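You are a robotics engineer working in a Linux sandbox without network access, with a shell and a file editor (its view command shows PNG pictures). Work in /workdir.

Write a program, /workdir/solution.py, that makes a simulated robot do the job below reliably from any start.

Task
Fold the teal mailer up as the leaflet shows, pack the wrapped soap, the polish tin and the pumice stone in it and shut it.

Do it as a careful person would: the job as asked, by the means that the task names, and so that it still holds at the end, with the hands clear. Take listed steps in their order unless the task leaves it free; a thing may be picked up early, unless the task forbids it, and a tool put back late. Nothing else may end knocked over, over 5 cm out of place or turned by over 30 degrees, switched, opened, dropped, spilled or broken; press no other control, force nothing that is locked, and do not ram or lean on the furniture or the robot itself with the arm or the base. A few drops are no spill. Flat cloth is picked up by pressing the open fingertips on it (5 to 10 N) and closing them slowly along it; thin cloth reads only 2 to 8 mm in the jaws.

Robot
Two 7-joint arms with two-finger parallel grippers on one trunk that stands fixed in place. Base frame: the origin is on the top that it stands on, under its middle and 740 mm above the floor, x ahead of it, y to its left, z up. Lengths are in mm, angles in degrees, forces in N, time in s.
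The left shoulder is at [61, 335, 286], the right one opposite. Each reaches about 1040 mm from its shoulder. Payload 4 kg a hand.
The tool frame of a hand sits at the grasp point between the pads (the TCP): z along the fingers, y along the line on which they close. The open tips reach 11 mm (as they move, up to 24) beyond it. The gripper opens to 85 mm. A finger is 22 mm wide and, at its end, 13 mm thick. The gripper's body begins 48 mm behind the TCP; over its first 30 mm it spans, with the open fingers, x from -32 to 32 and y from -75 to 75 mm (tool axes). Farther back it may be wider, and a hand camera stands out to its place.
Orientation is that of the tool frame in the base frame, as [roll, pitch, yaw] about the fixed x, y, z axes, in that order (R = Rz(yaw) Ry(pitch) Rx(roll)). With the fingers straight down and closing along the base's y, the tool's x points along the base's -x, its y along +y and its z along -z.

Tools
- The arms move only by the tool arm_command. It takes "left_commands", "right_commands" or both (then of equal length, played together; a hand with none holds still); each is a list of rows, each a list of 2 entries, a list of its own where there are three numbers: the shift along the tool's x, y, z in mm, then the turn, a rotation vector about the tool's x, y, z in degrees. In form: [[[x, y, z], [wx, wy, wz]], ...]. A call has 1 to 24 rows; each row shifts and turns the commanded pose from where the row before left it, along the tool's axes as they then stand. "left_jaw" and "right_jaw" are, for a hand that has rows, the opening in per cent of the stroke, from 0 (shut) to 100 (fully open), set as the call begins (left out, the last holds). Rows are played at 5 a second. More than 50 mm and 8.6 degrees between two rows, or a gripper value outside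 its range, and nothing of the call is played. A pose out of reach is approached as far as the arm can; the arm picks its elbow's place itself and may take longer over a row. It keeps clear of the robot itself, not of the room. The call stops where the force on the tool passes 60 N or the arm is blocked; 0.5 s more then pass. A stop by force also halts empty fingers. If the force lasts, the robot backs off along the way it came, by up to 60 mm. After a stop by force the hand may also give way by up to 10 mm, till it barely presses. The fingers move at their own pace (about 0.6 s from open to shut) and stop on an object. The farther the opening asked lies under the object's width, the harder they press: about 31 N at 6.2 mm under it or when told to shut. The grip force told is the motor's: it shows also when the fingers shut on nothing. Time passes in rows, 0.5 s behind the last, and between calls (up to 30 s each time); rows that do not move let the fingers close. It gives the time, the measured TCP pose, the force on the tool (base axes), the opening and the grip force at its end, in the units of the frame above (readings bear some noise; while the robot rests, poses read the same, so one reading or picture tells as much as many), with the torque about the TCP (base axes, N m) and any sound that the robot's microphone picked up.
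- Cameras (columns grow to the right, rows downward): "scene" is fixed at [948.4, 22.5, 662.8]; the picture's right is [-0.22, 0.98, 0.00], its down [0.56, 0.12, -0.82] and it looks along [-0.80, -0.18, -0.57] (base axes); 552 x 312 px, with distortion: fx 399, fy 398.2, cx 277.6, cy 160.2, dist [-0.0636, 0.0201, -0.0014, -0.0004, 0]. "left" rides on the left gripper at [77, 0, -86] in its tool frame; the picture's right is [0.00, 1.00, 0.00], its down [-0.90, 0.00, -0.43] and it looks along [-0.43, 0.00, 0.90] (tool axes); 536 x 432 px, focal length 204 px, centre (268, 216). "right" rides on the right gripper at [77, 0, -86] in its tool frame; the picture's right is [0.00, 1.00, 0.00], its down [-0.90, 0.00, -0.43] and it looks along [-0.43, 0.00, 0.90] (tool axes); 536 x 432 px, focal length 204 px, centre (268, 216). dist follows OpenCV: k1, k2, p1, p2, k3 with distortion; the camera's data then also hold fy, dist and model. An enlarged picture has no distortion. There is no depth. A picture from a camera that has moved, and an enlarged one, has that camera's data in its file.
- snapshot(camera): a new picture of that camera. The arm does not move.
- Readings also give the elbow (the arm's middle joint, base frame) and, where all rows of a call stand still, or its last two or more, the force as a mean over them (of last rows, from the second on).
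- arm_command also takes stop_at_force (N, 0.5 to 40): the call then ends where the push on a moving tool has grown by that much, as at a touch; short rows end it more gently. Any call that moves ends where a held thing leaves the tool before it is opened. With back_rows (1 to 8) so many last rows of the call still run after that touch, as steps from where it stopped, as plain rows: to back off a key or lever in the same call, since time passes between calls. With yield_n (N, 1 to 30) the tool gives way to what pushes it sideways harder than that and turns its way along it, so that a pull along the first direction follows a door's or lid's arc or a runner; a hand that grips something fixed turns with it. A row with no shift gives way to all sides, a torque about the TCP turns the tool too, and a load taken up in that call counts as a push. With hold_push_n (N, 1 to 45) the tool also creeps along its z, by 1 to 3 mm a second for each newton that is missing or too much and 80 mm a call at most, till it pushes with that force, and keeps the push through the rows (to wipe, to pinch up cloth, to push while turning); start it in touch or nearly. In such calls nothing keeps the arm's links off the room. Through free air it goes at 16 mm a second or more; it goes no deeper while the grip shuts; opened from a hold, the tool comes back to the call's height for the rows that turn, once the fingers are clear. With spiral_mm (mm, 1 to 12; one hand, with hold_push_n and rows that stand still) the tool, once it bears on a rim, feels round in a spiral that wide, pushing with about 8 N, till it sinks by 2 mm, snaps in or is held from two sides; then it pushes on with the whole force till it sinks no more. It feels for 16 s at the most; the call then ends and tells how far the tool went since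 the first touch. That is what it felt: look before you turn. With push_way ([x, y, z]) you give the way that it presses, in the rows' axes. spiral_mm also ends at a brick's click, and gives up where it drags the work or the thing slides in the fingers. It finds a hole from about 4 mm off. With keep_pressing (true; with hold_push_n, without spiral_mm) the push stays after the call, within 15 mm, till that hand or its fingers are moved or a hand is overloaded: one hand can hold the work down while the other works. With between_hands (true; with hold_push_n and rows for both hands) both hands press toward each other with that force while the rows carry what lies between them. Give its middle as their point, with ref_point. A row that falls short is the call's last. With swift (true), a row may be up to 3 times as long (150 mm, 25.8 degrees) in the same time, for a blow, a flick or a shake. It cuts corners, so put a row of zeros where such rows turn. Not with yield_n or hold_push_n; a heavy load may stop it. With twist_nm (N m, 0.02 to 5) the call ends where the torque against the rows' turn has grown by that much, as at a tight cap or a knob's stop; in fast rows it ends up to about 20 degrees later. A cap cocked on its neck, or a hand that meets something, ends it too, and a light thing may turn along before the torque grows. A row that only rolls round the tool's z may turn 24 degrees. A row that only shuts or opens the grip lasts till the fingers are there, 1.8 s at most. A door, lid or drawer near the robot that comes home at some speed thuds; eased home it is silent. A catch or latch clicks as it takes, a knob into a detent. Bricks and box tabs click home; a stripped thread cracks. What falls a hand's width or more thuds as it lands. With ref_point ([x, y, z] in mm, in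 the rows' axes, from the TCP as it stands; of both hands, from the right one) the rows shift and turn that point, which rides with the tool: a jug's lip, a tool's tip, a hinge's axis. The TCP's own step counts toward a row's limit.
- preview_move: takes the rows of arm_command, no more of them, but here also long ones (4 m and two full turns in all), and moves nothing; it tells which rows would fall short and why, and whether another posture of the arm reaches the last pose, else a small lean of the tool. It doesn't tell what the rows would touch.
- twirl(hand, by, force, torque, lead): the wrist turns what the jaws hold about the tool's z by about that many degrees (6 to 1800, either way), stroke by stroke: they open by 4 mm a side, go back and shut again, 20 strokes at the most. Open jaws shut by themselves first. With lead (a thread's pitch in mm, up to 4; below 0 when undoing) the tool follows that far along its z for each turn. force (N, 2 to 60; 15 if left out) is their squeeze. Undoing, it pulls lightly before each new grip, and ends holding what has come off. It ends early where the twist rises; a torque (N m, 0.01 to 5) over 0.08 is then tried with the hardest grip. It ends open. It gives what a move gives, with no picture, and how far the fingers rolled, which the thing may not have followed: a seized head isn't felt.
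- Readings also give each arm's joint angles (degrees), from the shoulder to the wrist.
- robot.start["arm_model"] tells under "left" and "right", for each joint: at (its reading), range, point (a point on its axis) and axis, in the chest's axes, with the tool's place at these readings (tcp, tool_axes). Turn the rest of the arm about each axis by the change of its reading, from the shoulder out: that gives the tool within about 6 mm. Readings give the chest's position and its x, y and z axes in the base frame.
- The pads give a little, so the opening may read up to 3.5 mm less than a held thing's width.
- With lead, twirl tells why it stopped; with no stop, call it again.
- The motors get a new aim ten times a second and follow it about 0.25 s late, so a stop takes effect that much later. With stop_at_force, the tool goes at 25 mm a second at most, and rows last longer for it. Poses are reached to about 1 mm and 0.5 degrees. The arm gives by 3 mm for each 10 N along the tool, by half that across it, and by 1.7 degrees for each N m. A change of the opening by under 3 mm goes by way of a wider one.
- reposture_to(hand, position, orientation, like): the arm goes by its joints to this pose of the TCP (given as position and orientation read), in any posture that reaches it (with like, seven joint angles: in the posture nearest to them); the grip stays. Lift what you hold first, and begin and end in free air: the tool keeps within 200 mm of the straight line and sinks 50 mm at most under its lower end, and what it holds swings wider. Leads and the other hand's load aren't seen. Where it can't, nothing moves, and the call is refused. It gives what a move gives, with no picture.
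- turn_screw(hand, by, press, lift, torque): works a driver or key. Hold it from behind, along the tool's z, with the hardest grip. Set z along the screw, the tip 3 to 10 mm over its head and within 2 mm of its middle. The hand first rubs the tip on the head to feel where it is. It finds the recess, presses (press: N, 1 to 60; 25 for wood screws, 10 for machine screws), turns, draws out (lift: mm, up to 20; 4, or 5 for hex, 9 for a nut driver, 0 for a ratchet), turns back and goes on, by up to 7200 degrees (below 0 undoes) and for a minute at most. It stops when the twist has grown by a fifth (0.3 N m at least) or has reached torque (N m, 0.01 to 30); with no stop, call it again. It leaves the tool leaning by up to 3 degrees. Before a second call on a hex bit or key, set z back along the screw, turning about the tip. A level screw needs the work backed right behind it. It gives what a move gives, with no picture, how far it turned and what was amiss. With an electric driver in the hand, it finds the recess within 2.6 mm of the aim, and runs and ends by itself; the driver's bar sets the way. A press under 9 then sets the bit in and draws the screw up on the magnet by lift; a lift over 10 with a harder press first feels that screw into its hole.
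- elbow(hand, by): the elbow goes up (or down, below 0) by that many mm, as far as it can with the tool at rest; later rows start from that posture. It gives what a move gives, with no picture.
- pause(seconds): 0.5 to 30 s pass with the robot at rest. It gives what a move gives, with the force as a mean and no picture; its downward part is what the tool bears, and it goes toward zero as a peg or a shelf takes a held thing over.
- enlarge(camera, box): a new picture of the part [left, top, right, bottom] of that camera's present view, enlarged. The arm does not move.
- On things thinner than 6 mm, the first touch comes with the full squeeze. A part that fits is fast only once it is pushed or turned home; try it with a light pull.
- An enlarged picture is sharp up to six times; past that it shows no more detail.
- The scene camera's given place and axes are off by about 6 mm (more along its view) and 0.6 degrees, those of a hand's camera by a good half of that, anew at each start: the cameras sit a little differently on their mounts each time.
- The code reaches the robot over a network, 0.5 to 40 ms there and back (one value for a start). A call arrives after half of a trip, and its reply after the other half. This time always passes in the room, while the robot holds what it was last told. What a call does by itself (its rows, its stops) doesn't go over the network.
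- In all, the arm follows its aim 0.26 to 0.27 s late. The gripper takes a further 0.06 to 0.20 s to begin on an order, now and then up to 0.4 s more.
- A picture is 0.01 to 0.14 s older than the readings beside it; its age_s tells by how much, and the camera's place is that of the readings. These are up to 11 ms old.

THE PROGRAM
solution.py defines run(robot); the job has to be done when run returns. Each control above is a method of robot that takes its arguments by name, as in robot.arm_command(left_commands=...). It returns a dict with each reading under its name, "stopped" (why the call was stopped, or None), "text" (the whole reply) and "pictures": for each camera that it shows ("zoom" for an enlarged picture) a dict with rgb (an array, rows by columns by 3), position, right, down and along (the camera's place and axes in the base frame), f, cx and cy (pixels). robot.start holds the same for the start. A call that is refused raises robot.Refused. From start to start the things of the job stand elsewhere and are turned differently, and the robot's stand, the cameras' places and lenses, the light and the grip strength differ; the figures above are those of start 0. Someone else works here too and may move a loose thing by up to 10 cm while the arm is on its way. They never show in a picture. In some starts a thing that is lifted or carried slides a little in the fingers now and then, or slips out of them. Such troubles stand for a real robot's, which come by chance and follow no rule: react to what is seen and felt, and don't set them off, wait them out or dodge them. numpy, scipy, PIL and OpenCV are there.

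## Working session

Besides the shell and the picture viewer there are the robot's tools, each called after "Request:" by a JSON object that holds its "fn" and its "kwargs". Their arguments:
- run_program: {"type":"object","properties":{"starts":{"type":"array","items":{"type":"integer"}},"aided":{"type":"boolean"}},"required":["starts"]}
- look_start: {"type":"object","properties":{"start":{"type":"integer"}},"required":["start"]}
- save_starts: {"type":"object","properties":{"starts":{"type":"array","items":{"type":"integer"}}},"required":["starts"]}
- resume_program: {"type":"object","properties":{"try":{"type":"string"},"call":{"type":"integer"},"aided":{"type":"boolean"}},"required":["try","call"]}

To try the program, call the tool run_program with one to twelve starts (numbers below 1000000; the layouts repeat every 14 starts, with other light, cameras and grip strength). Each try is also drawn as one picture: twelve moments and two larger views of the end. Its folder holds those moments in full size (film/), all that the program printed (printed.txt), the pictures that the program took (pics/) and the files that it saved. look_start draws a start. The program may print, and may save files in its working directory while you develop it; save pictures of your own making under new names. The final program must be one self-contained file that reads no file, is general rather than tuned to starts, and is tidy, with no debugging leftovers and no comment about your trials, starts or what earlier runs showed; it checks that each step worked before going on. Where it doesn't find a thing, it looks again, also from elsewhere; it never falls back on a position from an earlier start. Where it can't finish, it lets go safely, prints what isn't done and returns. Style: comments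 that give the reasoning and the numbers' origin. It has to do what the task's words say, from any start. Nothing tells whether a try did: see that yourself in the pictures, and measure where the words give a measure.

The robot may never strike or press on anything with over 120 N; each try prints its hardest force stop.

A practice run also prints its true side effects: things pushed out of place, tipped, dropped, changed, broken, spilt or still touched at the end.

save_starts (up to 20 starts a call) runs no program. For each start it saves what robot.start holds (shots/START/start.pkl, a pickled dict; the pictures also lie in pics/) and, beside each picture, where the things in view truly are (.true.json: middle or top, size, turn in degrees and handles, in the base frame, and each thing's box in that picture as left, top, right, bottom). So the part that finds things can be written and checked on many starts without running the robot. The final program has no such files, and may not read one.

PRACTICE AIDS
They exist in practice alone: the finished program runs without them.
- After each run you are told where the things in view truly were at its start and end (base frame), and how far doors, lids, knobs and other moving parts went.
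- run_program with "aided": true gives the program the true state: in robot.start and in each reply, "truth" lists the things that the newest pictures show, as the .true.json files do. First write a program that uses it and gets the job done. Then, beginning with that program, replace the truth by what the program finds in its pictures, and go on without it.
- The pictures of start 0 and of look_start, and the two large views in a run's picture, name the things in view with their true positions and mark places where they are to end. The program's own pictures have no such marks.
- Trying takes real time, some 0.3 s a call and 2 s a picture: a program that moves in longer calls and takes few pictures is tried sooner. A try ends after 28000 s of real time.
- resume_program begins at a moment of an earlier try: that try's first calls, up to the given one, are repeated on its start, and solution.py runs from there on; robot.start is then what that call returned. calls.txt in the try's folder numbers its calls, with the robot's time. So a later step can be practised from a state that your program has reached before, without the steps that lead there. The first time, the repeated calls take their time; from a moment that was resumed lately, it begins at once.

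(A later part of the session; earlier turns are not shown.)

```bash
cd /workdir; head -c 29000 s/steps.py
```

```text
# ---------------------------------------------------------------- the steps
def arc(angle, radius):
    """Outward and up from a crease to a point on the outer face of a panel that is folded by that angle."""
    return radius * cs(angle) + 1.5 * sn(angle), 1.5 + radius * sn(angle) - 1.5 * cs(angle)


def on_tuck(u, slope, fold, radius, behind=0):
    """A point of the tuck flap, when the lid stands so many degrees up from lying back."""
    way = slope + fold
    return np.array([u, 63.4 + 109 * cs(slope) + radius * cs(way) + behind * sn(way), 62 + 109 * sn(slope) + radius * sn(way) - behind * cs(way)])


def hooking(frame, edge):
    """Frames that bring one pad down behind a flap with its upper edge at `edge`, and draw it forward to where `frame` pinches it."""
    (p, R), width, folds = frame
    end = p + R[:, 2] * tip_z(width)
    start = np.array([end[0], max(end[1], edge[1]) + 14, min(end[2], edge[2] - 18)])
    return [(pad_at(point, R, 60, V), 60, state) for point, state in ((start + 55 * Z, {}), (start, {}), (end, folds))]


def lid_at(slope):
    return {"back": 84, "lid": slope - 84}


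class Job(Handler):
    """The leaflet's steps. Each one starts from the folds that were last seen, so that it can be tried again."""

    def measure(self, hand, name, angles):
        """Measures a fold, whose likeliest angles come first."""
        self.look(hand, states=[{name: angle} for angle in angles])

    def pinch_flap(self, hand, frame):
        self.follow(hand, [frame] * 2, 8, jaws={hand: 0})
        if not 1.3 < self.rig.width(hand) < 6:
            raise Failed("the flap is not between the fingers")

    def bite(self, hand, outside, inside, inward, force):
        """Presses a pad, which just touches the bench, against the edge of a flat panel. Gives its shift from `inside`."""
        rig = self.rig
        self.follow(hand, [outside] * 4, 6)
        up, off = np.clip((rig.force(hand)[2] - 3) / 3, -0.5, 3), 1
        for _ in range(5):
            self.follow(hand, [moved(inside, inward * off + Z * up)] * 4, 4)
            felt = rig.force(hand)
            missing = force + 0.7 * max(0, felt[2]) + felt @ self.M.R @ inward  # the bench's friction takes a part
            if missing < 1.5:
                break
            off += min(3.5, 0.6 * missing)
            up += np.clip((felt[2] - 3) / 6, -0.3, 1)
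        return inward * off + Z * up

    def fold_front(self, last):
        """A pad lifts the wall's edge by friction, gets under it and takes it round to the angle `last`.

        The first lift needs the holding hand in line with the pad, or the blank turns away. For the second it stands aside."""
        first, lifting = self.folds.get("front", 0), last < 90

        def pad(c, angle, radius=None):
            out, up = arc(angle, radius or np.interp(angle, (0, 60, 120), (55, 46, 45)))
            R = tool(c.camera, np.interp(angle, (20, min(last, 100)), (5, c.forward)), c.side)
            up += 11 * abs(sn(c.side)) - np.interp(angle, (0, 10), (1, 0))
            return pad_at((c.u, -56.5 - out, up), R, 48, -V), 48, {"front": angle}

        def over(c):
            return [pad(c, angle) for angle in (8, 15, 30, 45, 60, 75, 90, 110, 130, 145, 160) if min(first - 15, 45) <= angle <= last]

        def frames(c):
            outside = pad(c, 0 if lifting else first - 12, 66)
            return [moved(outside, 25 * Z), outside] + over(c)

        works = options(frames, lambda c: abs(c.side) / (20 if lifting else 40) + c.forward / 100,
                        u=(-70, -40, 40, 70), camera=(0, 180), side=(0, -15, 15), forward=(5, 25))
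        holds = presses(u=(-70, -45, -20, 20, 45, 70), v=[29 if lifting else 25], camera=(-90, -45, -135, 0, 180, 90),
                        forward=(0, -15 if lifting else 25), side=(0, -15, 15, -30, 30))
        hand, c = self.prepare(works, holds, 44, give=0, spacing=50 if lifting else 160)
        self.follow(hand, frames(c)[:2], 6)
        if lifting:  # The crease yields at 12 degrees with 3.6 N at the edge, which takes a bite of 12 N.
            off = self.bite(hand, pad(c, 0, 66), pad(c, 0, 54), V, 13)
            self.follow(hand, [moved(pad(c, angle, 54), off) for angle in (10, 20, 30, 38)], 2.2)
            self.follow(hand, [pad(c, 30, 62), pad(c, 6, 64)], 8)
        self.follow(hand, over(c), 5)
        self.rig.call("pause", seconds=3 if lifting else 9)  # the crease creeps for about 10 s
        back = [pad(c, angle) for angle in np.linspace(last, last / 2 - 5, 4)] + [pad(c, last / 2 - 5, 66)] * lifting
        self.follow(hand, back + [moved(back[-1], 50 * Z)], 12)
        self.let_go(other(hand))
        if not lifting:  # the ears have met the end strips and are bent back
            self.folds.update({("front ear", s): -22 for s in (1, -1)})
        self.measure(hand, "front", (28, 0) if lifting else range(87, 10, -12))

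    def raise_back(self):
        """The back wall has no free edge. So it is held flat, and the floor is tipped up by the front wall."""
        def tipped(c, angle):
            (p, R), hinge, turn = astride(c)[-1][0], np.array([c.u, -56.5, 1.5]), rot(U, -angle / 4)
            p = hinge + 113 * (V - cs(angle) * V + sn(angle) * Z) + turn @ (p - hinge)
            return (p, turn @ R), 3, {"floor": angle, "back": angle, "front": 90 - 0.75 * angle}

        def frames(c):
            return astride(c) + [tipped(c, angle) for angle in range(15, 76, 15)] + [(*astride(c)[-1][:2], {"back": a}) for a in (8, 16, 26, 38)]

        holds = presses(u=(-80, -50, 50, 80), v=[88], camera=range(-135, 181, 45), forward=(-8, -16), side=(0, -20, 20, -40, 40))
        hand, c = self.prepare(pinches(frames=frames), holds, 30, overhang=45, shared=8)
        self.follow(hand, [tipped(c, angle) for angle in range(15, 76, 15)], 12)
        self.rig.call("pause", seconds=3)
        self.rig.shift(other(hand), 22 * Z, mm=8)
        self.follow(hand, [tipped(c, 60), tipped(c, 45)], 12)
        self.rig.shift(other(hand), 110 * Z)
        self.grips[other(hand)] = None
        self.follow(hand, [tipped(c, angle) for angle in (30, 15, 0)], 12)
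        self.folds["front"] = 90
        self.measure(other(hand), "back", (34, 40, 28, 21, 14, 7, 0))

    def fold_back(self):
        """A finger hooks behind a wing of the lid and stands it up. Then the hand pinches it and lays the wall over."""
        first = self.folds["back"] + self.folds.get("lid", 0) * 0.6

        def hook(c, angle, behind=0):
            out, up = arc(angle, 156)
            R = tool(c.camera, 0, c.s * c.side)
            return pad_at((c.s * 116, 56.5 + out + behind, up - np.interp(angle, (30, 90), (22, 34))), R, 60, V), 60, {"back": angle}

        def held(c, angle):
            point = c.s * 116, 56.5 + 61 * cs(angle), 61 * sn(angle) + 62
            return tips_at(point, tool(c.camera, 0, c.s * c.side), 3), 3, {"back": angle, "lid": 90 - angle}

        def raising(c):
            return [moved(hook(c, first - 2, 18), 50 * Z), hook(c, first - 2, 18)] + [hook(c, angle) for angle in np.linspace(first, 80, 4)]

        def frames(c):
            return raising(c) + [held(c, angle) for angle in (90, 105, 120, 135, 150)] + [(*moved(held(c, 90), 80 * Z)[:2], {"back": 84, "lid": -27})]

        works = options(frames, lambda c: c.side / 100, s=(1, -1), camera=(0, 180), side=(0, 15, 30))
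        hand, c = self.prepare(works, pinches(), 0, give=10, overhang=20, shared=9)
        self.follow(hand, raising(c), 12)
        self.pinch_flap(hand, held(c, 84))
        self.follow(hand, [held(c, 90)], 4)
        # Bearing on the wall's top keeps the floor down, so that the other hand can make room.
        sunk = self.rig.bear(hand, 20)
        self.follow(hand, [moved(held(c, angle), sunk) for angle in (100, 110, 120)], 4)
        self.let_go(other(hand))
        self.make_way(other(hand), [self.M.pose(held(c, 150)[0])], room=170)
        self.follow(hand, [moved(held(c, angle), sunk) for angle in (130, 140, 150)], 4)
        self.rig.call("pause", seconds=8)
        self.follow(hand, [moved(held(c, angle), sunk) for angle in (135, 120, 108)], 8)
        self.rig.jaws(hand, 85)
        self.follow(hand, [moved(held(c, 90), 10 * Z), moved(held(c, 85), 90 * Z)], 15)
        self.folds.update({("back ear", s): -16 for s in (1, -1)})
        self.look(hand, states=[{"back": back, "lid": lid} for back in range(84, 0, -8) for lid in range(-28, 60, 11)])

    def fold_ear(self, wall, s):
        """The shut fingers sweep an ear round till it lies against its wall."""
        name, back = (wall + " ear", s), wall == "back"
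        first = self.folds[name]

        def pushed(c, angle):
            camera = -np.interp(angle, (10, 100), (c.turn, 90 if back else c.turn))
            R = tool(90 + s * (camera - 90), np.interp(angle, (30, 150), (c.ahead, c.forward)), s * np.interp(angle, (10, 90, 150), (c.side, 0, c.last)))
            at = s * (100 + np.interp(angle, (10, 60, 150), (46 if back else 38, 37, 40))), 71 if back else -79
            tip = touching(name, {**self.folds, **upright, name: angle}, at, R, SHUT)
            return tips_at(tip + Z * max(0, 7 - (tip + SHUT @ R.T)[:, 2].min()), R, 0), 0, {**upright, name: max(angle, first)}

        def frames(c):
            sweep = [pushed(c, angle) for angle in np.linspace(first, 166, 10)]
            behind = moved(sweep[0], V * (12 if back else -12))
            return [moved(behind, (s * 32, 0, 20)), behind] + sweep

        upright = {} if back else {"front": 90}
        choices = (dict(turn=(0, 45, 90), side=(0, 15, 30), ahead=(15, 30, 40), forward=(10, 25)) if back
                   else dict(turn=(90, -90), side=(0, 15), ahead=[0], forward=(0, -10)))
        works = options(frames, lambda c: (c.side + c.ahead + c.last + abs(c.forward)) / 150, last=(0, 15), **choices)
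        hand, c = self.prepare(works, pinches(self.sides()))
        self.ease(hand, frames(c), 10)
        self.rig.call("pause", seconds=2)
        self.follow(hand, [moved(pushed(c, angle), up * Z) for angle, up in ((145, 0), (120, 6), (95, 16), (80, 60))], 16, 8)
        self.measure(hand, name, (93, 60, 30, 0))

    def right_back_wall(self, s):
        """Folding its ear lets the back wall sink. A push on the ear's upper edge stands it up again."""
        def frames(c):
            R = tool(90 - s * (c.turn + 90), c.forward, s * c.side)

            def pushed(wall, above=0):
                Q, t = placed({"back": wall, ("back ear", s): 90})["back ear", s]
                return tips_at(Q @ (s * 142, 103.2, 1.5) + t + (0, -4, above), R, 0), 0, {"back": min(wall, 90)}
            return [pushed(first, 20), pushed(first), pushed(80), pushed(90), pushed(93)]

        first = self.folds["back"] - 3
        works = options(frames, lambda c: (c.turn / 3 + c.side + c.forward) / 100, turn=(0, 45), side=(0, 15), forward=(10, 25))
        hand, c = self.prepare(works, pinches())
        self.follow(hand, frames(c), 4)
        self.rig.shift(hand, 30 * Z, mm=10)
        self.measure(hand, "back", range(84, 60, -5))

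    def roll(self, s):
        """An end strip is lifted like the front wall, rolled over the ears, and pressed down till its tabs click into the floor."""
        rig, strip = self.rig, [("outer", s), ("top", s), ("inner", s)]
        outer, top, inner = strip

        def outer_pad(c, crease, angle, radius, folds):
            out, up = arc(angle, radius)
            up += 11 * sn(c.forward) - np.interp(angle, (0, 5), (1, 0))
            return pad_at((s * (crease + out), np.interp(angle, (55, 100), (-28, -20)), up), tool(-90, c.forward, s * 5), 54, s * U), 54, folds

        def curl(c, angle, radius=62):
            return outer_pad(c, 167, angle, radius, {inner: angle})

        def lift(c, angle):
            return outer_pad(c, 103.5, 18 + 1.1 * angle, np.interp(angle, (0, 35), (104, 98)), {outer: angle, top: 45})

        def over(c, angle, fold, radius, lean):
            R = tool(-90, c.forward * np.interp(fold, (40, 90), (1, 0.5)), s * lean)
            folds = {outer: angle, top: max(0, fold - 25), inner: min(fold, 25)}
            return pad_at(touching(inner, folds, (s * (170.5 + radius), 0), R, FINGER * (1, -s * np.sign(R[0, 1]), 1)), R, 54, -s * U), 54, folds

        def down(c, z, lean, fold):
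            return pad_at((s * 106.5, 0, z), tool(-90, c.forward * lean / 50, s * lean), 54, s * U), 54, {outer: 90, top: 90, inner: fold}

        def lifting(c):
            return [moved(curl(c, 0, 75), 25 * Z), curl(c, 0, 75), curl(c, 40)] + [lift(c, angle) for angle in range(0, 76, 15)]

        def rolling(c):
            pushes = [over(c, *a) for a in ((28, 22, 42, c.side), (50, 28, 36, c.side), (72, 30, 26, c.side), (90, 35, 14, 20),
                                            (90, 55, 17, 25), (90, 75, 24, 25), (90, 92, 33, 25))]
            return [moved(pushes[0], 60 * Z)] + pushes + [down(c, 38, 22, 10), down(c, 35, 14, 20), down(c, 34, 5, 30)]

        def seated(z):
            """Astride the wall, and leaning so far that the palm comes down on its top before the tips reach the floor."""
            return tips_at((s * 100.3, 28, z), tool(-90, 38), 10), 10, {outer: 90, top: 81, inner: 99}

        def measure(*states):
            self.look(hand, states=[dict(zip(strip, state)) for state in states])

        flat = bool(self.folds.get(outer, 0) < 22)
        if flat and self.folds["back"] < 81 and not self.sides():
            self.right_back_wall(s)
        works = options(lambda c: lifting(c) * flat + rolling(c) + [seated(32)], lambda c: (c.forward + 15 - c.side) / 100, forward=(0, 15, 30), side=(0, 15))
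        hand, c = self.prepare(works, pinches(self.sides()))
        if flat:
            self.follow(hand, lifting(c)[:2], 6)
            if self.folds.get(inner, 0) + self.folds.get(top, 0) < 12:
                off = self.bite(hand, curl(c, 0, 75), curl(c, 0), -s * U, 9)
                self.follow(hand, [moved(curl(c, angle), off) for angle in (10, 20, 30, 40, 50)], 4)
                self.follow(hand, [curl(c, 40, 72), curl(c, 6, 72)], 12)
            self.follow(hand, [curl(c, 6, 56), curl(c, 17, 53), curl(c, 30, 51)], 5)
            self.follow(hand, lifting(c)[3:], 7)
            self.follow(hand, [lift(c, 55), lift(c, 35), lift(c, 18)], 15)
            self.follow(hand, [moved(lift(c, 18), 45 * Z), rolling(c)[0]], 25, 8)
            measure((39, 12, 12), (20, 12, 12), (3, 12, 12), (0, 0, 0))
            if self.folds[outer] < 22:
                raise Failed("the end strip stayed down")
        self.follow(hand, rolling(c)[:2], 25, 8)
        self.follow(hand, rolling(c)[2:], 6, 4)
        for z, width in ((33, 40), (30, 26)):
            self.follow(hand, [(pad_at((s * 106.5, 0, z), tool(-90), width, s * U),)], 6, 8, jaws={hand: width})
        self.follow(hand, [seated(32)], 6, 5, jaws={hand: 22})
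        rig.jaws(hand, 0)
        rig.jaws(hand, 8)  # a light grip, in which the wall can slide
        rig.heard = ""
        rig.move({hand: [self.M.pose(seated(10)[0])]}, 4, stop_at_force=16)
        for force in (28, 35, 42):  # the tabs go in at about 35 N
            if "click" not in rig.heard:
                rig.bear(hand, force)
        rig.bear(hand, 0)
        rig.jaws(hand, 44)
        rig.shift(hand, -80 * rig.aim[hand][1][:, 2], mm=20)
        measure((90, 81, 99), (52, 37, 70), (51, 52, 45), (70, 65, 70), (39, 12, 12))
        if self.folds[outer] < 80:
            raise Failed("the side wall's tabs did not catch")
        self.folds.update({outer: 90, top: 81, inner: 99, ("front ear", s): 90, ("back ear", s): 90, "front": 90})
        self.locked |= {*strip, ("front ear", s), ("back ear", s), "front"}

    def lay_in(self, name, s):
        """The goods lie side by side across the floor. The hand can't get near a side wall, so it sets them down farther in."""
        rig, width = self.rig, THINGS[name][1]

        def frames(c, off=0):
            u = s * (51 - width / 2) if s else 2
            lowered = Frame(u, 5 - off, c.turn).pose(shifted(grasp(c.pitch, width), Z * (6 if s else 17))), width + 8, {}
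            return [moved(lowered, (85 if s else 70) * Z), lowered]

        for _ in range(4):
            picks = self.best_picks(name)
            works = options(frames, lambda c: picks[c.pitch][0] + abs(c.pitch) / 50, pitch=PITCHES[:3], turn=(90, -90))
            if min(picks[pitch][0].min() for pitch in PITCHES[:3]) > 1.5:
                self.set_aside(name, self.M.out(card(self.folds)))
                continue
            hand, c = self.prepare(works, give=2)
            if self.pick(name, hand, c.pitch):
                break
        else:
            raise Failed(f"the {name} can't be taken")
        self.approach(hand, [self.M.pose(frame[0]) for frame in frames(c)])
        self.check_load(name)
        self.look(hand)
        above, lowered = frames(c, self.slid(name, self.views[0], c.pitch) @ self.M.R @ V)
        self.follow(hand, [above], 20)
        height = self.set_down(name, hand, self.M.pose(lowered[0]), spare=24)
        self.follow(hand, [above], 20)
        self.inspect(name, hand, self.M.out(lowered[0][0]), height)

    def inspect(self, name, hand, near, height=0):
        self.look(hand)
        if not self.spot(name, self.views[:1], near, 30, height):
            self.seek(name)

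    def stowed(self, name):
        """Whether a thing lies in the mailer, clear of where the lid's wings and tuck flap go down."""
        if name not in self.packed:
            return False
        points = self.packed[name].out(lifted(outline(name), 0))
        return abs(points[:, 0]).max() < 87 and points[:, 1].min() > -48

    def push_out(self, name, s):
        """One pad pushes a thing toward its side wall. The hand leans away from that wall, so the other finger passes over the thing."""
        width, lying = THINGS[name][1], self.packed[name]

        def frames(c):
            R = tool(c.camera, c.forward, -25 * s)
            first, last = ((pad_at((s * u, lying.c[1], 11 + 11 * abs(R[2, 0])), R, 58, -s * U), 58, {}) for u in (s * lying.c[0] - width / 2 - 4, 79 - width))
            return [moved(first, 85 * Z), first, last]

        hand, c = self.prepare(options(frames, lambda c: abs(c.forward) / 50, camera=(90, -90), forward=(0, 15, -15)), give=2)
        above, first, last = frames(c)
        self.approach(hand, [self.M.pose(frame[0]) for frame in frames(c)], 58)
        self.look(hand)
        self.follow(hand, [above, moved(first, 20 * Z)], 20)
        self.ease(hand, [first, last], 5)
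        self.follow(hand, [moved(last, -15 * s * U), moved(above, 15 * Z)], 15)
        self.inspect(name, hand, self.M.out(s * (79 - width / 2) * U))

    def leaves_room(self, name, s):
        """False while a thing lies square on its own side and is still to be pushed out."""
        (length, width, _), lying = THINGS[name], self.packed.get(name)
        return bool(lying) and not (0 < s * lying.c[0] < 75 - width / 2 and (length == width or abs(cs(lying.yaw)) < 0.3))

    def slope(self):
        return self.folds.get("back", 0) + self.folds.get("lid", 0)

    def fold_wing(self, s):
        """A wing is pinched and turned square to the lid; then one finger lays it against the lid."""
        name, slope = ("wing", s), self.slope()
        Q, t = placed(self.folds)[name]

        def on_lid(u, along, off, slope):
            return np.array([s * u, 62 + along * cs(slope) - off * sn(slope), 62 + along * sn(slope) + off * cs(slope)])

        def turned(c, angle):
            point = on_lid(92 + 38 * cs(angle), 68, 38 * sn(angle), 90 - c.lean)
            return tips_at(point, tool(90 - s * (90 + angle), -c.lean), 3), 3, {**lid_at(90 - c.lean), name: angle}

        def pushed(u, along, off, slope, lean, angle):
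            return pad_at(on_lid(u, along, off + 11, slope), tool(-90, -lean), 40, s * U), 40, {**lid_at(slope), name: angle}

        def pushing(c):
            return [pushed(90, 65, 24, 70, c.lean, 95), pushed(70, 58, 20, 66, 5, 135), pushed(56, 50, 12, 60, 0, 160), pushed(49, 48, 4, 52, 0, 170)]

        def turning(c):
            if flat:
                return hooking(turned(c, c.first), Q @ (s * 116, 210.5, 0) + t) + [turned(c, angle) for angle in np.linspace(c.first, 98, 5)]
            around = pushed(130, 65, 24, slope, c.lean, self.folds[name])
            return [moved(around, 60 * Z), around]

        flat = self.folds.get(name, 0) < 45
        works = options(lambda c: turning(c) + pushing(c), lambda c: (22 - c.lean) / 50 + (c.first - 22) / 100, lean=(8, 15, 22), first=(22, 36))
        hand, c = self.prepare(works, pinches(self.sides()))
        self.ease(hand, turning(c)[:3], 15)
        if flat:
            self.pinch_flap(hand, turning(c)[3])
            self.ease(hand, turning(c)[4:], 8, 7)
        self.ease(hand, pushing(c), 7, 5, jaws={hand: 40})
        self.rig.call("pause", seconds=1.5)
        self.follow(hand, [moved(pushing(c)[2], (s * out, -ahead, up)) for out, ahead, up in ((5, 20, 10), (40, 45, 25), (55, 45, 90))], 16)
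        self.look(hand, states=[{name: angle, "lid": lid} for angle in range(96, -5, -16) for lid in (-22, -16, -28, -34)])

    def fold_tuck(self):
        """The tuck flap is pinched and turned forward, which lays the lid back."""
        edge = on_tuck(0, self.slope(), self.folds.get("tuck", 0), 54)

        def held(c, slope, fold):
            R = tool(c.camera, slope + fold - 90, c.side)
            return tips_at(on_tuck(c.u, slope, fold, 24 + 11 * abs(sn(c.side))), R, 3), 3, {**lid_at(slope), "tuck": fold}

        def frames(c):
            return hooking(held(c, 66, 20), edge) + [held(c, *a) for a in ((66, 20), (50, 55), (38, 82), (28, 107))]

        works = options(frames, lambda c: abs(c.side) / 50 + abs(c.u) / 200, u=(0, -30, 30), camera=(0, 180), side=(0, -15, 15))
        hand, c = self.prepare(works, pinches(self.sides()))
        self.ease(hand, frames(c)[:3], 15)
        self.pinch_flap(hand, frames(c)[3])
        self.ease(hand, frames(c)[4:], 8, 5)
        self.rig.call("pause", seconds=2)
        self.follow(hand, [held(c, 60, 55)], 10, 5)
        self.rig.jaws(hand, 70, 2)
        self.rig.shift(hand, -70 * self.rig.aim[hand][1][:, 2], mm=20)
        self.look(hand, states=[{"tuck": angle, "lid": lid} for angle in range(53, -5, -13) for lid in (-22, -16, -28, -34)])

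    def shut(self):
        """A finger on the tuck flap swings the lid over, keeps the flap bent till it is behind the front wall, and presses the lid home."""
        slope, fold = self.slope(), self.folds["tuck"]

        def rim(c):
            R = tool(90 - 90 * c.s, c.forward, c.s * 25)
            on = tips_at((c.s * 105.5, 0, 65) + 3 * R[:, 0], R, 0), 0, {}
            return [moved(on, 25 * Z), on]

        def swung(c, slope, fold, lean):
            point = on_tuck(c.u, slope, fold, 36, np.interp(slope + fold, (120, 200), (7, 1.5))) + Z * 11 * abs(sn(c.side))
            return pad_at(point, tool(c.camera, lean, c.side), 50, -V), 50, {"back": 88, "lid": slope - 88, "tuck": fold}

        def home(c, slope, lean):
            point = c.u, 63 + 70 * cs(slope) + 1.5 * sn(slope), 62 + 70 * sn(slope) - 1.5 * cs(slope) + 11 * abs(sn(c.side))
            return pad_at(point, tool(c.camera, lean, c.side), 62, V), 62, {"back": 90, "lid": slope - 90, "tuck": 95}

        def frames(c):
            if slope > 150:  # the flap is in already
                return [moved(home(c, slope, 8), 50 * Z)]
            behind = *moved(swung(c, slope, fold, 0), 22 * np.array([0, sn(slope + fold), -cs(slope + fold)]))[:2], {}
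            swing = (62, 55, 0), (80, 72, 0), (95, 92, 0), (110, 106, 0), (130, 114, 3), (146, 118, 8), (156, 115, 16)
            return [moved(behind, 45 * Z), behind] + [swung(c, *a) for a in swing if a[0] > slope - 8]

        works = options(frames, lambda c: abs(c.side) / 50 + abs(c.u) / 200, u=(0, -30, 30), camera=(0, 180), side=(0, -15, 15))
        holds = options(rim, lambda c: c.forward / 100, lambda c: c, s=(1, -1), forward=(0, 15), thickness=[0])
        hand, c = self.prepare(works, holds, 30)
        self.ease(hand, frames(c), 7)
        self.ease(hand, [home(c, 165, 8), home(c, 173, 4), home(c, 178, 2)], 5, jaws={hand: 62})
        self.rig.bear(hand, 10)
        self.rig.shift(hand, 90 * Z, mm=15)
        self.let_go(other(hand))
        self.look(hand, states=[{"lid": lid, "tuck": tuck} for lid, tuck in ((96, 83), (80, 95), (92, 58), (65, 60), (40, 55), (10, 55), (-20, 55))])

    def stages(self):
        """The steps, each with its name, its means and its test. Within a stage an earlier step is done again if it has come undone."""
        def step(name, done, do, *arguments):
            return SimpleNamespace(name=name, done=done, do=functools.partial(do, *arguments), tries=0)

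        def at(name, least):
            return lambda: self.folds.get(name, 0) >= least

        def side(s, word):
            return [*(step(f"fold the {word} {wall} ear", at((wall + " ear", s), 70), self.fold_ear, wall, s) for wall in ("front", "back")),
                    step(f"roll the {word} side wall", lambda: s in self.sides(), self.roll, s)]

        def packing(name, s):
            return [step(f"pack the {name}", lambda: self.stowed(name), self.lay_in, name, s),
                    step(f"push the {name} aside", lambda: self.leaves_room(name, s), self.push_out, name, s)][:2 if s else 1]

        return [
            [step("find the mailer and the goods", lambda: self.bare is not None, self.survey)],
            [step("lift the front wall", at("front", 17), self.fold_front, 60), step("fold the front wall", at("front", 70), self.fold_front, 160)],
            [step("raise the back wall", at("back", 20), self.raise_back), step("fold the back wall", at("back", 72), self.fold_back)],
            side(1, "first"), side(-1, "second"), sum(map(packing, THINGS, (1, -1, 0)), []),
            [step("fold the first wing", at(("wing", 1), 80), self.fold_wing, 1), step("fold the second wing", at(("wing", -1), 80), self.fold_wing, -1),
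             step("fold the tuck flap", at("tuck", 35), self.fold_tuck),
             step("shut the lid", lambda: self.slope() > 172 and self.folds["tuck"] > 70, self.shut)],
        ]

    def recover(self):
        """After a failure: lets go of the card, draws the hands back, gets rid of a load, and sees how things stand."""
        rig = self.rig
        for hand in HANDS:
            rig.aim[hand], self.grips[hand] = rig.pose(hand), None
            if rig.aim[hand][0][2] < 200:
                with contextlib.suppress(Failed):
                    if hand != rig.loaded and 1 < rig.width(hand) < 30:
                        rig.jaws(hand, 44)
                    rig.shift(hand, -75 * unit(rig.aim[hand][1][:, 2] - Z), mm=12)
        with contextlib.suppress(Failed):
            if rig.loaded:
                self.unload()
            if self.M:
                self.reassess()

    def attempt(self, step):
        self.attempted, step.tries = None, step.tries + 1
        try:
            step.do()
            if not step.done():
                raise Failed("it did not hold")
        except Failed as failure:
            print(f"Could not {step.name}: {failure}")
            self.tried.append(self.attempted)
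            self.recover()

    def complete(self, stage):
        """Gives each step up to four tries, in another way if there is a good one."""
        self.tried = []
        while not all(step.done() for step in stage):
            step = next(step for step in stage if not step.done())
            if step.tries == 4:
                return False
            self.attempt(step)
        return True

    def stand_clear(self):
        for hand in HANDS:
            with contextlib.suppress(Failed):
                self.let_go(hand)
                if self.M:
                    self.make_way(hand, [(self.M.out(100 * Z), tool(0))], room=260)


def run(robot):
    job = Job(Rig(robot))
    stages = job.stages()
    for i, stage in enumerate(stages):
        if not job.complete(stage):
            print("Not done:", ", ".join(step.name for later in stages[i:] for step in later if not step.done()))
            break
    job.stand_clear()
```

```bash
cd /workdir; tail -c +29001 s/steps.py; cat dev/tail.py
```

```text
import time, sys, traceback, os
RESUME=globals().get('RESUME'); STOP=globals().get('STOP',99); N0=globals().get('N0')
LOG=open('log.txt','w',buffering=1)
def log(*a): print(*a,file=LOG)
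def short(c): return c and ' '.join(f'{k[:3]}={v:g}' for k,v in vars(c).items() if k not in('force','thickness'))
KEY={'front':'fw','back':'bw','lid':'l','tuck':'tf'}
for s_,c_ in((1,'r'),(-1,'l')):
    for n_,k_ in(('front ear','fe'),('back ear','be'),('outer','ow'),('top','wt'),('inner','iw'),('wing','lw')): KEY[n_,s_]=c_+k_
class Tap:
    def __init__(s,robot): s.r=robot; s.n=0; s.start=robot.start; s.Refused=robot.Refused; s.T={}; s.A={}; s.job=None; s.t=0; s.pics=0; s.take(robot.start)
    def take(s,r):
        ch=[]
        for t in r.get('truth') or []:
            s.T[t['name']]=t
            if t['name'].startswith('teal mailer ') and 'now' in t:
                k=''.join(w[0] for w in t['name'][12:].split())
                if abs(s.A.get(k,0)-t['now'])>1.5: ch.append(f"{k}={t['now']:.0f}"); s.A[k]=t['now']
        return ' '.join(ch)
    def tm(s):
        t=s.T.get('teal mailer'); M=s.job.M
        return f"dM={M.inv([*t['centre'][:2],0])[:2].round().astype(int).tolist()},{t['yaw']-M.yaw:.1f}"+(f",tilt{t['tilt']}" if t['tilt'] else '') if t and M else ''
    def __getattr__(s,name):
        f=getattr(s.r,name)
        def call(**k):
            s.n+=1
            try: r=f(**k)
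            except s.Refused as e: log(s.n,name,'REFUSED',e); raise
            ch=s.take(r); s.t=r.get('time',s.t)
            fr=[x for x in traceback.extract_stack()[:-1] if x.name not in('call','move','follow','shift','jaws','<lambda>','<listcomp>','<genexpr>')][-1]
            if name in('arm_command','pause'):
                M=s.job.M or Frame(0,0,0); out=[]
                for h in HANDS:
                    if h+'_commands' in k or name=='pause':
                        R=Rotation.from_euler('xyz',r[h+'_orientation'],degrees=True).as_matrix(); w=r[h+'_width']
                        out.append(f"{h[0].upper()}{M.inv(r[h+'_position']+R[:,2]*tip_z(np.clip(w,0,85))).round().astype(int).tolist()} F{(np.array(r[h+'_ft_force'])@M.R).round().astype(int).tolist()} w{w:.1f}".replace(', ',','))
                    elif size(np.array(r[h+'_ft_force']))>4: out.append(f"({h[0]}F{(np.array(r[h+'_ft_force'])@M.R).round().astype(int).tolist()})".replace(', ',','))
                heard=r['text'].split('heard')[1].split('\n')[0] if 'heard' in r['text'] else ''
                log(s.n,f"{s.t:.0f}s {fr.name}",*out,s.tm(),ch,heard,('STOP '+r['stopped']) if r['stopped'] else '','REACH' if 'out of reach' in r['text'] else '')
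            elif name=='reposture_to' or name=='elbow' and abs(r[k['hand']+'_joint angles'][2])>12: log(s.n,name,k['hand'],np.round(r[k['hand']+'_joint angles']).astype(int).tolist(),r['stopped'] or '')
            elif name=='preview_move':
                if 'fall short' in r['text']: log(s.n,'preview',r['text'][:260].replace('\n',' '))
            elif name in('snapshot','enlarge'):
                s.pics+=1; s.job.raw.append((s.n,k['camera'],list(r['pictures'].values())[0],dict(s.job.rig.now,pictures=None,truth=None),r.get('truth')))
            return r
        return call
_Job=Job
class Job(_Job):
    def __init__(s,rig):
        s.raw=[]; s.k=0; rig.robot.job=s; s.tap=rig.robot; super().__init__(rig)
    def choose(s,*a,**k):
        t=time.process_time(); p=super().choose(*a,**k)
        log(f'   plan {p.cost:.2f} at {p.place.row[0]} {"stay" if p.place is s.M else ""} {p.hand} [{short(p.work.choice)}] hold [{p.hold and short(p.hold.choice)}] {time.process_time()-t:.1f}s'); return p
    def look(s,*h,fn=None,**k):
        n=len(s.raw); before=(s.M.row[0],dict(s.folds),set(s.locked)); t=time.process_time()
        try: return fn() if fn else super().look(*h,**k)
        finally:
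            A={''.join(w[0] for w in n[12:].split()):t['now'] for n,t in s.tap.T.items() if n.startswith('teal mailer ') and 'now' in t}
            log(f'   look#{s.tap.n} {s.M.row[0]} {s.tap.tm()} share {getattr(s,"share",0):.2f}',*[f"{KEY.get(n,n)}={a:.0f}/{A.get(KEY.get(n),np.nan):.0f}" for n,a in s.folds.items() if n not in s.locked],f'{time.process_time()-t:.1f}s')
            raw=[(a,b,dict(c,rgb=cv2.imencode('.png',np.array(c['rgb']))[1]),d,e) for a,b,c,d,e in s.raw[n:]]
            pickle.dump(dict(before=before,k=k,raw=raw,T=s.tap.T,mounts=s.mounts,tints=s.tints,after=(s.M.row[0],s.folds)),open(f'look{s.tap.n:04d}.pkl','wb')); del s.raw[:]
    def note(s,name,frame):
        super().note(name,frame); t=s.tap.T.get(name)
        if frame and t and traceback.extract_stack()[-2].name in('spot','survey'): log('   see',name,frame.row[0],'true',t['centre'],t['yaw'])
    def save(s):
        d={k:v for k,v in vars(s).items() if k not in('rig','views','scene','raw','tap','M','things','beside','bare','near','k','load','attempted','tried','res')}
        d['packed']={k:f.row[0] for k,f in s.packed.items()}
        pickle.dump((s.tap.n,d,s.M.row[0],{k:f and f.row[0] for k,f in s.things.items()},s.rig.aim,s.tap.T,s.tap.A),open(f'state{s.k:02d}.pkl','wb'))
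        if not os.path.exists('world.pkl'): pickle.dump((s.beside.astype(np.float16),s.bare,s.near),open('world.pkl','wb'))
    def restore(s,d,k):
        s.tap.n,v,M,things,aim,s.tap.T,s.tap.A=pickle.load(open(f'/workdir/{d}/state{k:02d}.pkl','rb')); vars(s).update(v); s.M=Frame(*M); s.rig.aim=aim; pk=fixp(s.packed); s.packed={}
        b,s.bare,s.near=pickle.load(open(f'/workdir/{d}/world.pkl','rb')); s.beside=np.float32(b)
        for n,r in things.items(): s.note(n,None if r is None else Frame(*r))
        s.scene.mount=s.mounts['scene']; s.packed=pk
    def complete(s,stage):
        s.g=getattr(s,'g',0)+1
        if RESUME and not getattr(s,'res',0):
            if s.g<pickle.load(open(f'/workdir/{RESUME[0]}/state{RESUME[1]:02d}.pkl','rb'))[1]['g']: return True
            s.restore(*RESUME); s.k=RESUME[1]-1; s.res=1
        if s.g>STOP: return False
        return super().complete(stage)
    def attempt(s,step):
        s.k+=1
        if s.bare is not None: s.save()
        log(f'=== {s.k} {step.name} call {s.tap.n} t {s.tap.t:.0f} cpu {time.process_time():.0f}'); return super().attempt(step)
    def reassess(s):
        s.look(fn=super().reassess)
    def slid(s,*a):
        r=super().slid(*a); t=s.tap.T[a[0]]; log('   slid',r.round(1),'true',(np.array(t['centre'])-s.rig.pose(s.rig.loaded)[0]).round(),t.get('tilt')); return r
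    def inspect(s,*a):
        super().inspect(*a); log('   lies',s.packed.get(a[0]) and s.packed[a[0]].row[0]); t=s.tap.T.get('teal mailer'); M=Frame(*t['centre'][:2],t['yaw'])
        log('   packed',*[(n[-5:],M.inv([*s.tap.T[n]['centre'][:2],0])[:2].round().tolist(),s.tap.T[n]['centre'][2:],round(s.tap.T[n]['yaw']-M.yaw)) for n in s.packed])
    def recover(s,*a):
        log('FAILED',sys.exc_info()[1]); return super().recover(*a)
_run=run
def run(robot):
    if RESUME:
        s=pickle.load(open(f'/workdir/{RESUME[0]}/start.pkl','rb'))
        for k in('arm_model','chest axes','chest position','pictures'): robot.start[k]=s[k]
    pickle.dump(robot.start,open('start.pkl','wb'))
    tap=Tap(robot)
    try: _run(tap)
    finally: print('calls',tap.n,'pics',tap.pics,'t',round(tap.t),'cpu',round(time.process_time()))
```

```bash
cd /workdir; ls runs | tail -8; cat lg sm b x; grep -n '===' runs/065_start36/log.txt | head -30
```

```text
062_start8
063_start11
063_start8
064_start8
065_start31
065_start32
065_start36
065_start39
#!/bin/bash
# lg RUN fromstep [tostep]
awk -v a=$2 -v b=${3:-$2} '/^===/{k=$2} k>=a&&k<=b' /workdir/runs/$1/log.txt | grep -v " settle \| travel .*[0-9] *$" | sed 's/  */ /g; s/dM=//; s/, /,/g; s/; the commanded pose is now the measured one//' | cut -c1-${W:-170}
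#!/bin/bash
# sm RUN... : summary of attempts, failures and big forces
for r in "$@"; do echo "## $r"; awk '/^===/{k=$2; name=$0; sub(/ call.*/,"",name); sub(/=== /,"",name)} /^FAILED/{print name " :: " $0} /packed \(/{pk=$0} {if(match($0,/ F\[[-0-9,]*\]/)&&$3!="bear"&&$3!="bring"&&$3!="bite"){split(substr($0,RSTART+3,RLENGTH-4),f,","); m=sqrt(f[1]^2+f[2]^2+f[3]^2); if(m>mx[name]){mx[name]=m; ln[name]=$1" "$3}}} END{for(n in mx) if(mx[n]>24 && n!~/front wall|back wall/) print "   force",n,int(mx[n]),ln[n]; print pk}' runs/$r/log.txt | cut -c1-190; done
#!/bin/bash
# b [RESUME_DIR STEP [STOP]] : dev build
cd /workdir
if [ -n "$2" ] && [ "$1" != "-" ]; then d=$(ls -d runs/$1_start* | head -1); [ -d "runs/$1" ] && d=runs/$1; echo "RESUME=('$d',$2); STOP=${3:-99}" > /tmp/cfg.py; python3 -c "
import pickle;print('$d call',pickle.load(open('$d/state%02d.pkl'%$2,'rb'))[0])"; else echo "STOP=${2:-99}" > /tmp/cfg.py; fi
./mk s/geo.py s/rig.py s/eyes.py s/plan.py s/watch.py s/handle.py s/steps.py dev/dbg.py /tmp/cfg.py dev/tail.py
#!/bin/bash
# x RUN STEP file : experiment build; file defines go(job,rig,robot)
cd /workdir
echo "RESUME=('runs/$1',$2); STOP=99" > /tmp/cfg.py
cat > /tmp/xt.py <<'F'

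def _run(tap):
    job=Job(Rig(tap)); job.restore(*RESUME); job.rig.aim={h:job.rig.pose(h) for h in HANDS}; job.M=true_frame(tap.start) or job.M
    go(job,job.rig,tap)
F
./mk s/geo.py s/rig.py s/eyes.py s/plan.py s/watch.py s/handle.py s/steps.py dev/dbg.py /tmp/cfg.py dev/tail.py /tmp/xt.py $3
1:=== 1 find the mailer and the goods call 0 t 0 cpu 1
20:=== 2 lift the front wall call 42 t 37 cpu 5
44:=== 3 fold the front wall call 71 t 83 cpu 9
67:=== 4 raise the back wall call 101 t 139 cpu 14
99:=== 5 fold the back wall call 140 t 194 cpu 20
134:=== 6 fold the first front ear call 184 t 254 cpu 23
155:=== 7 fold the first back ear call 212 t 288 cpu 25
188:=== 8 fold the first back ear call 267 t 352 cpu 39
221:=== 9 fold the first back ear call 325 t 416 cpu 46
240:=== 10 roll the first side wall call 349 t 462 cpu 49
333:=== 11 roll the first side wall call 477 t 598 cpu 56
405:=== 12 roll the first side wall call 579 t 718 cpu 62
449:=== 13 fold the second front ear call 628 t 780 cpu 63
473:=== 14 fold the second back ear call 661 t 821 cpu 70
492:=== 15 roll the second side wall call 682 t 858 cpu 77
525:=== 16 pack the wrapped soap call 718 t 912 cpu 78
558:=== 17 push the wrapped soap aside call 756 t 958 cpu 79
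571:=== 18 pack the polish tin call 772 t 976 cpu 80
601:=== 19 push the polish tin aside call 806 t 1013 cpu 80
613:=== 20 pack the pumice stone call 817 t 1023 cpu 81
640:=== 21 fold the first wing call 847 t 1054 cpu 82
665:=== 22 fold the second wing call 877 t 1097 cpu 87
695:=== 23 fold the tuck flap call 916 t 1146 cpu 90
709:=== 24 shut the lid call 932 t 1167 cpu 91
```

```bash
cd /workdir; cat s/eyes.py | head -c 16000
```

```text
# ------------------------------------------------------------------- seeing
class Chart:
    """A grid on the bench."""

    def __init__(self, centre, half, step):
        self.step, self.corner = step, np.array(centre[:2], float) - half
        self.shape = tuple((np.full(2, 2) * half / step + 1).astype(int))
        self.xy = np.stack(np.indices(self.shape), -1) * step + self.corner

    def read(self, values, points):
        i = np.clip(((points[..., :2] - self.corner) / self.step + 0.5).astype(int), 0, np.array(self.shape) - 1)
        return values[i[..., 0], i[..., 1]]


BENCH = Chart((250, 0), (500, 850), 4)  # all that the hands reach


def paint(mask, outlines):
    for corners in outlines:
        if len(corners) > 2:
            cv2.fillConvexPoly(mask, cv2.convexHull(np.clip(8 * corners, -1e5, 1e5).astype(np.int32)), 1, shift=3)
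    return mask


def sample(image, pixels):
    """Values at rows of pixels; 0 outside the picture."""
    return cv2.remap(image, np.float32(pixels), None, cv2.INTER_LINEAR) if len(pixels) else np.zeros(pixels.shape[:-1])


class View:
    """A picture. `mount` is how its camera sits other than told: three shifts (mm) and three turns (degrees)."""

    def __init__(self, camera, picture, mount, robot_parts):
        self.camera, self.mount = camera, mount
        self.position = np.array(picture["position"], float)
        self.axes = np.array([picture["right"], picture["down"], picture["along"]], float)
        self.f = np.array([picture["f"], picture.get("fy") or picture["f"]])
        self.centre = np.array([picture["cx"], picture["cy"]])
        self.rgb = np.array(picture["rgb"], np.float32)
        if picture.get("dist") is not None:
            lens = np.array([[self.f[0], 0, self.centre[0]], [0, self.f[1], self.centre[1]], [0, 0, 1]])
            self.rgb = cv2.undistort(self.rgb, lens, np.array(picture["dist"], float))
        r, g, b = np.moveaxis(cv2.GaussianBlur(self.rgb, (0, 0), 0.7), -1, 0)
        # (g - r) / (g + r) is 0.2 and more on the card, also in shade, and below 0.05 on bench, floor and robot.
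        self.green = g - r
        self.teal = (g - r > 0.1 * (g + r) + 2) & (abs(b - g) < 0.17 * g + 3)
        self.tint = np.dstack([np.log((r + 8) / (g + 8)), np.log((b + 8) / (g + 8))])
        robot = paint(np.zeros(g.shape, np.uint8), [self.project(p[self.depth(p) > 15]) for p in robot_parts])
        self.open = np.float32(cv2.dilate(robot, np.ones((9, 9), np.uint8)) == 0)
        self.open[[0, -1]] = self.open[:, [0, -1]] = 0
        self.vote = np.where(self.teal, 1, -self.open)

    def depth(self, points):
        return (points - self.position) @ self.axes[2]

    def project(self, points):
        d = ((points - self.position) @ self.axes.T - self.mount[:3]) @ Rotation.from_rotvec(self.mount[3:], True).as_matrix()
        return d[..., :2] / np.maximum(d[..., 2:], 1) * self.f + self.centre

    def shadow(self, corners):
        """Which pixels the panels cover."""
        return paint(np.zeros(self.teal.shape, np.uint8), np.split(self.project(np.vstack(corners)), np.cumsum([len(c) for c in corners])))

    def edges(self, rim, corners, reach):
        """Looks for the card's outline up to `reach` mm beside where the model has it.

        Gives the rim points that should show, on which face of the card, the way out in the picture, the
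        size of a pixel in mm, and the pixels where the outline is (nan where none was found)."""
        pixels, depth, covered = self.project(rim), self.depth(rim[:, 0]), np.float32(self.shadow(corners))
        out = (pixels[:, 2] - pixels[:, 0])[:, ::-1] * (1, -1)
        out /= size(out)[:, None] + 1e-9
        out *= np.where(sample(covered, pixels[:, :1] + 4 * out[:, None]) < sample(covered, pixels[:, :1] - 4 * out[:, None]), 1, -1)
        face = (((pixels[:, 1] - pixels[:, 0]) * out).sum(1) > 0).astype(int)
        at = pixels[np.arange(len(rim)), face]
        probes = at[:, None] + np.array([[-3], [2.5], [6]]) * out[:, None]
        index = np.flatnonzero((abs(sample(covered, probes) - (1, 0, 0)).sum(1) < 0.2)
                               & (sample(self.open, probes)[:, 1] > 0.9) & (depth > 40))
        at, out, pixel = at[index], out[index], depth[index] / self.f[0]
        steps = np.arange(-45, 45.1, 0.5)
        line = at[:, None] + steps[:, None] * out[:, None]
        drop = -ndimage.gaussian_filter1d(sample(self.green, line), 2, axis=1, order=1)
        teal, other_stuff = sample(self.vote, line) > 0, sample(self.vote, line) < 0
        away = abs(steps) / np.maximum(2.5, reach / pixel)[:, None]
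        score = drop * np.roll(teal, 6, 1) * np.roll(other_stuff, -6, 1) * np.maximum(0, 1 - away ** 2) ** 0.2
        peak = drop * (abs(steps - steps[score.argmax(1), None]) < 1.1)
        peak = np.maximum(0, peak - 0.8 * peak.max(1, keepdims=True)) + 1e-9
        found = at + out * (peak @ steps / peak.sum(1))[:, None]
        found[score.max(1) < 1] = np.nan
        return index, face[index], out, pixel, found


def shape_of(M, folds):
    """The card's rim points (lower face, upper face, a step along the rim) and its panels' corners, in the base frame."""
    return M.out(np.vstack(folded(RIMS, folds))), [M.out(corners) for corners in folded(CORNERS, folds)]


def search(views, centre, folds, far, turns):
    """The places within `far` mm where the card would lie on most teal, best first."""
    points, chart = card(folds)[::11], Chart(centre, far, 12)
    found = []
    for yaw in turns:
        spots = points @ rot(Z, yaw).T + lifted(chart.xy.reshape(-1, 1, 2), 0)
        score = sum(sample(view.vote, view.project(spots)).mean(1) for view in views)
        found.append((score.max(), Frame(*chart.xy.reshape(-1, 2)[score.argmax()], yaw)))
    return [M for _, M in sorted(found, key=lambda f: -f[0])]


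def fit(views, M, folds, doubt, loose=None, mounts=()):
    """Draws the model's outline onto the outline in the pictures.

    `doubt` (mm) and `loose` (degrees for each fold) say how far it may be off; `mounts` are cameras
    to calibrate, each with its tolerances. Gives place, folds and the share of the outline that fits."""
    loose = loose or {}
    first = np.concatenate([[*M.c[:2], M.yaw], [folds.get(name, 0) for name in loose], *[m for m, _ in mounts]])
    sigma = np.concatenate([[doubt, doubt, doubt / 2], list(loose.values()), *[s for _, s in mounts]])

    def take(x):
        for i, (mount, _) in enumerate(mounts):
            mount[:] = x[3 + len(loose) + 6 * i:][:6]
        return Frame(*x[:3]), {**folds, **dict(zip(loose, x[3:]))}

    def misses(rim, matches):
        return np.concatenate([((view.project(rim[i, face]) - found) * out).sum(1) * pixel
                               for view, (i, face, out, pixel, found) in zip(views, matches)])

    x = first.copy()
    for reach in np.geomspace(max(3 * doubt, 1.5 * max([0, *loose.values()]), 6), 3, 7):
        rim, corners = shape_of(*take(x))
        matches = [view.edges(rim, corners, reach) for view in views]
        miss = misses(rim, matches)
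        slopes = np.column_stack([misses(shape_of(*take(x + 0.05 * d))[0], matches) - miss for d in np.eye(len(x))]) / 0.05
        good = np.isfinite(miss)
        # Neighbouring rim points err together, so that each counts like one of 3 mm or 2 pixels.
        noise = np.hypot(3, 2 * np.concatenate([m[3] for m in matches]))[good]
        step = np.zeros(len(x))
        for _ in range(5):
            weight = 1 / noise ** 2 / (1 + ((miss[good] + slopes[good] @ step) / (reach / 2.5)) ** 2)
            weighted = slopes[good].T * weight
            step = np.linalg.solve(weighted @ slopes[good] + np.diag(sigma ** -2), (first - x) / sigma ** 2 - weighted @ miss[good])
        x += step
    return *take(x), float((abs(miss[good]) < 2.5).sum() / (len(miss) + 10))


def mismatch(views, M, folds):
    """The area (cm2, the mean of the views) where model and teal differ."""
    corners = [M.out(corners) for corners in folded(CORNERS, folds)]
    return np.mean([view.open[view.shadow(corners) != view.teal].sum() * (view.depth(M.c) / view.f[0]) ** 2 for view in views]) / 100


def likeliest(views, M, folds, states, reluctance=0):
    """The folds with that one of some changes which explains the teal best; a large change has to explain more."""
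    def cost(state):
        change = sum(abs(angle - folds.get(name, 0)) for name, angle in state.items())
        return mismatch(views, M, {**folds, **state}) + change / 100 + reluctance * bool(state)
    return {**folds, **min(states, key=cost)}


def bench_tint(views, M):
    """The colour that one camera gives the bench: the commonest one round the flat blank."""
    colours = []
    for view in views:
        beside = ndimage.distance_transform_edt(view.shadow(shape_of(M, {})[1]) == 0) * view.depth(M.c) / view.f[0]
        colours.append(view.tint[(beside > 10) & (beside < 50) & (view.vote < 0)])
    colours = np.vstack(colours)
    tint = np.median(colours, 0)
    for _ in range(3):
        tint = np.median(colours[size(colours - tint) < 0.08], 0)
    return tint


def blend(views, images, chart, z):
    """The mean of images on a level plane, the sharper ones counting more, and where any shows it with under 5 mm a pixel."""
    total, count, points = 0, 0, lifted(chart.xy, z)
    for view, image in zip(views, images):
        pixels, sharpness = view.project(points), view.position[2] * view.f[0] / ((points - view.position) ** 2).sum(2)
        weight = (sample(view.open, pixels) > 0.99) * sharpness ** 2
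        total, count = total + weight[..., None] * np.atleast_3d(sample(np.float32(image), pixels)), count + weight
    seen = count > 0.2 ** 2
    return *np.moveaxis(total, 2, 0) / np.where(seen, count, np.inf), seen


def bench_layout(views, tints, M):
    """The bench's near edge (outward normal, distance), and the cells of BENCH that are bare and that are taken."""
    # Shade leaves the bench's tint within 0.04; the neighbours' boards and the room's floor are 0.15 off.
    strange, seen = blend(views, [ramp(size(view.tint - tints[view.camera]), 0.04, 0.12) for view in views], BENCH, 0)
    blank = paint(np.zeros(BENCH.shape, np.uint8), [(c[:, :2] - BENCH.corner)[:, ::-1] / BENCH.step for c in shape_of(M, {})[1]])
    blank = ndimage.binary_dilation(blank, iterations=3)
    near = seen & ~blank & (size(BENCH.xy - M.c[:2]) < 550)
    places, gain, lines = BENCH.xy[near] - M.c[:2], strange[near] - 0.5, []
    for angle in np.arange(0, 360, 0.5):  # the longest line with bench on this side and other colours beyond
        normal = heading(angle)
        profile = np.cumsum(np.bincount(np.maximum(places @ normal[:2], 0).astype(int), gain, 400)[:400])
        step = (profile[60:] + profile[:-60] - 2 * profile[30:-30]) * (2 - normal @ M.R @ V)
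        lines.append((step.max(), normal, M.c @ normal + 30 + step.argmax()))
    _, normal, distance = max(lines, key=lambda line: line[0])
    distance -= 4  # the bench's front face has the colour of its top
    on_bench = BENCH.xy @ normal[:2] < distance - 10
    return normal, distance, on_bench & (blank | seen & (strange < 0.5)), on_bench & ~blank & (strange > 0.7)


# length, width, and the height at which a thing's colour gives its middle from any side; all are 18 mm tall
THINGS = {"wrapped soap": (88, 50, 9), "polish tin": (54, 54, 14), "pumice stone": (80, 36, 10)}


def likeness(view, name, tints, boxed=False):
    """How much each pixel looks like a thing (cream, blue, or speckled grey), and how much it speaks against an outline of it.

    Glare can wash out these colours, but not the card's: in the mailer, whatever is not teal counts too."""
    red, blue = np.moveaxis(view.tint - tints[view.camera], -1, 0)
    yellowish = ramp(blue, -0.06, -0.14)  # like the soap, and the neighbours' wooden boards
    if name == "wrapped soap":
        like = yellowish * ramp(red + 0.2 * blue, 0.08, 0.03) * ~view.teal
    elif name == "polish tin":
        like = ramp(blue, 0.22, 0.34) * ramp(red, -0.1, -0.2)
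    else:
        light = cv2.GaussianBlur(np.log(view.rgb.sum(2) + 30), (0, 0), 0.6)
        speckle = cv2.medianBlur(abs(light - cv2.medianBlur(light, 5)), 5)
        like = ramp(speckle, 0.006, 0.018) * ramp(np.hypot(red, blue), 0.16, 0.1)
    like = np.maximum(like, 0.7 * boxed * ~view.teal)
    return np.dstack([like, np.maximum(like, 0.5 * yellowish)])


def footprint(name, xy):
    """Distance from a thing's outline, for points in its own frame; below 0 inside."""
    length, width, _ = THINGS[name]
    if length == width:
        return size(xy[..., :2]) - width / 2
    over = abs(xy[..., :2]) - (length / 2, width / 2)
    return size(np.maximum(over, 0)) + np.minimum(over.max(-1), 0)


def outline(name):
    """Points round a thing, in its own frame."""
    length, width, _ = THINGS[name]
    if length == width:
        return np.array([heading(angle)[:2] for angle in range(0, 360, 20)]) * width / 2
    return along_outline(np.array([(-1, -1), (1, -1), (1, 1), (-1, 1)]) * (length / 2, width / 2), 15)


def find(views, looks, name, chart, allowed, above=0):
    """Where a thing's shape is most filled with its look and least ringed by it or by wood. Gives place and score (1 at best)."""
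    turns = np.arange(0, 180, 10) if THINGS[name][0] > THINGS[name][1] else np.zeros(1)
    for ring_from in (4, 0):  # first the right spot, then the exact place
        like, unlike, seen = blend(views, looks, chart, THINGS[name][2] + above)
        window, best = Chart((0, 0), 64, chart.step), (-np.inf,)
        barred = 1.0 * ~BENCH.read(allowed, chart.xy)
        for yaw in turns:
            beside, score = footprint(name, window.xy @ rot(Z, yaw)[:2, :2]), -barred
            inside = ramp(beside / chart.step, 0.5, -0.5)
            for image, part in ((like, inside), (-unlike, (1 - inside) * (beside > ring_from - 1) * (beside < ring_from + 14))):
                total, shown = (cv2.filter2D(np.float32(a), -1, part / part.sum(), borderType=cv2.BORDER_CONSTANT) for a in (image, seen))
                score = score + total / np.maximum(shown, 0.6)
            best = max(best, (score.max(), *chart.xy.reshape(-1, 2)[score.argmax()], yaw))
        chart, turns = Chart(best[1:3], 76, 1), best[3] + (np.arange(-8, 8.1, 1) if len(turns) > 1 else turns)
    return Frame(*best[1:]), best[0]
```

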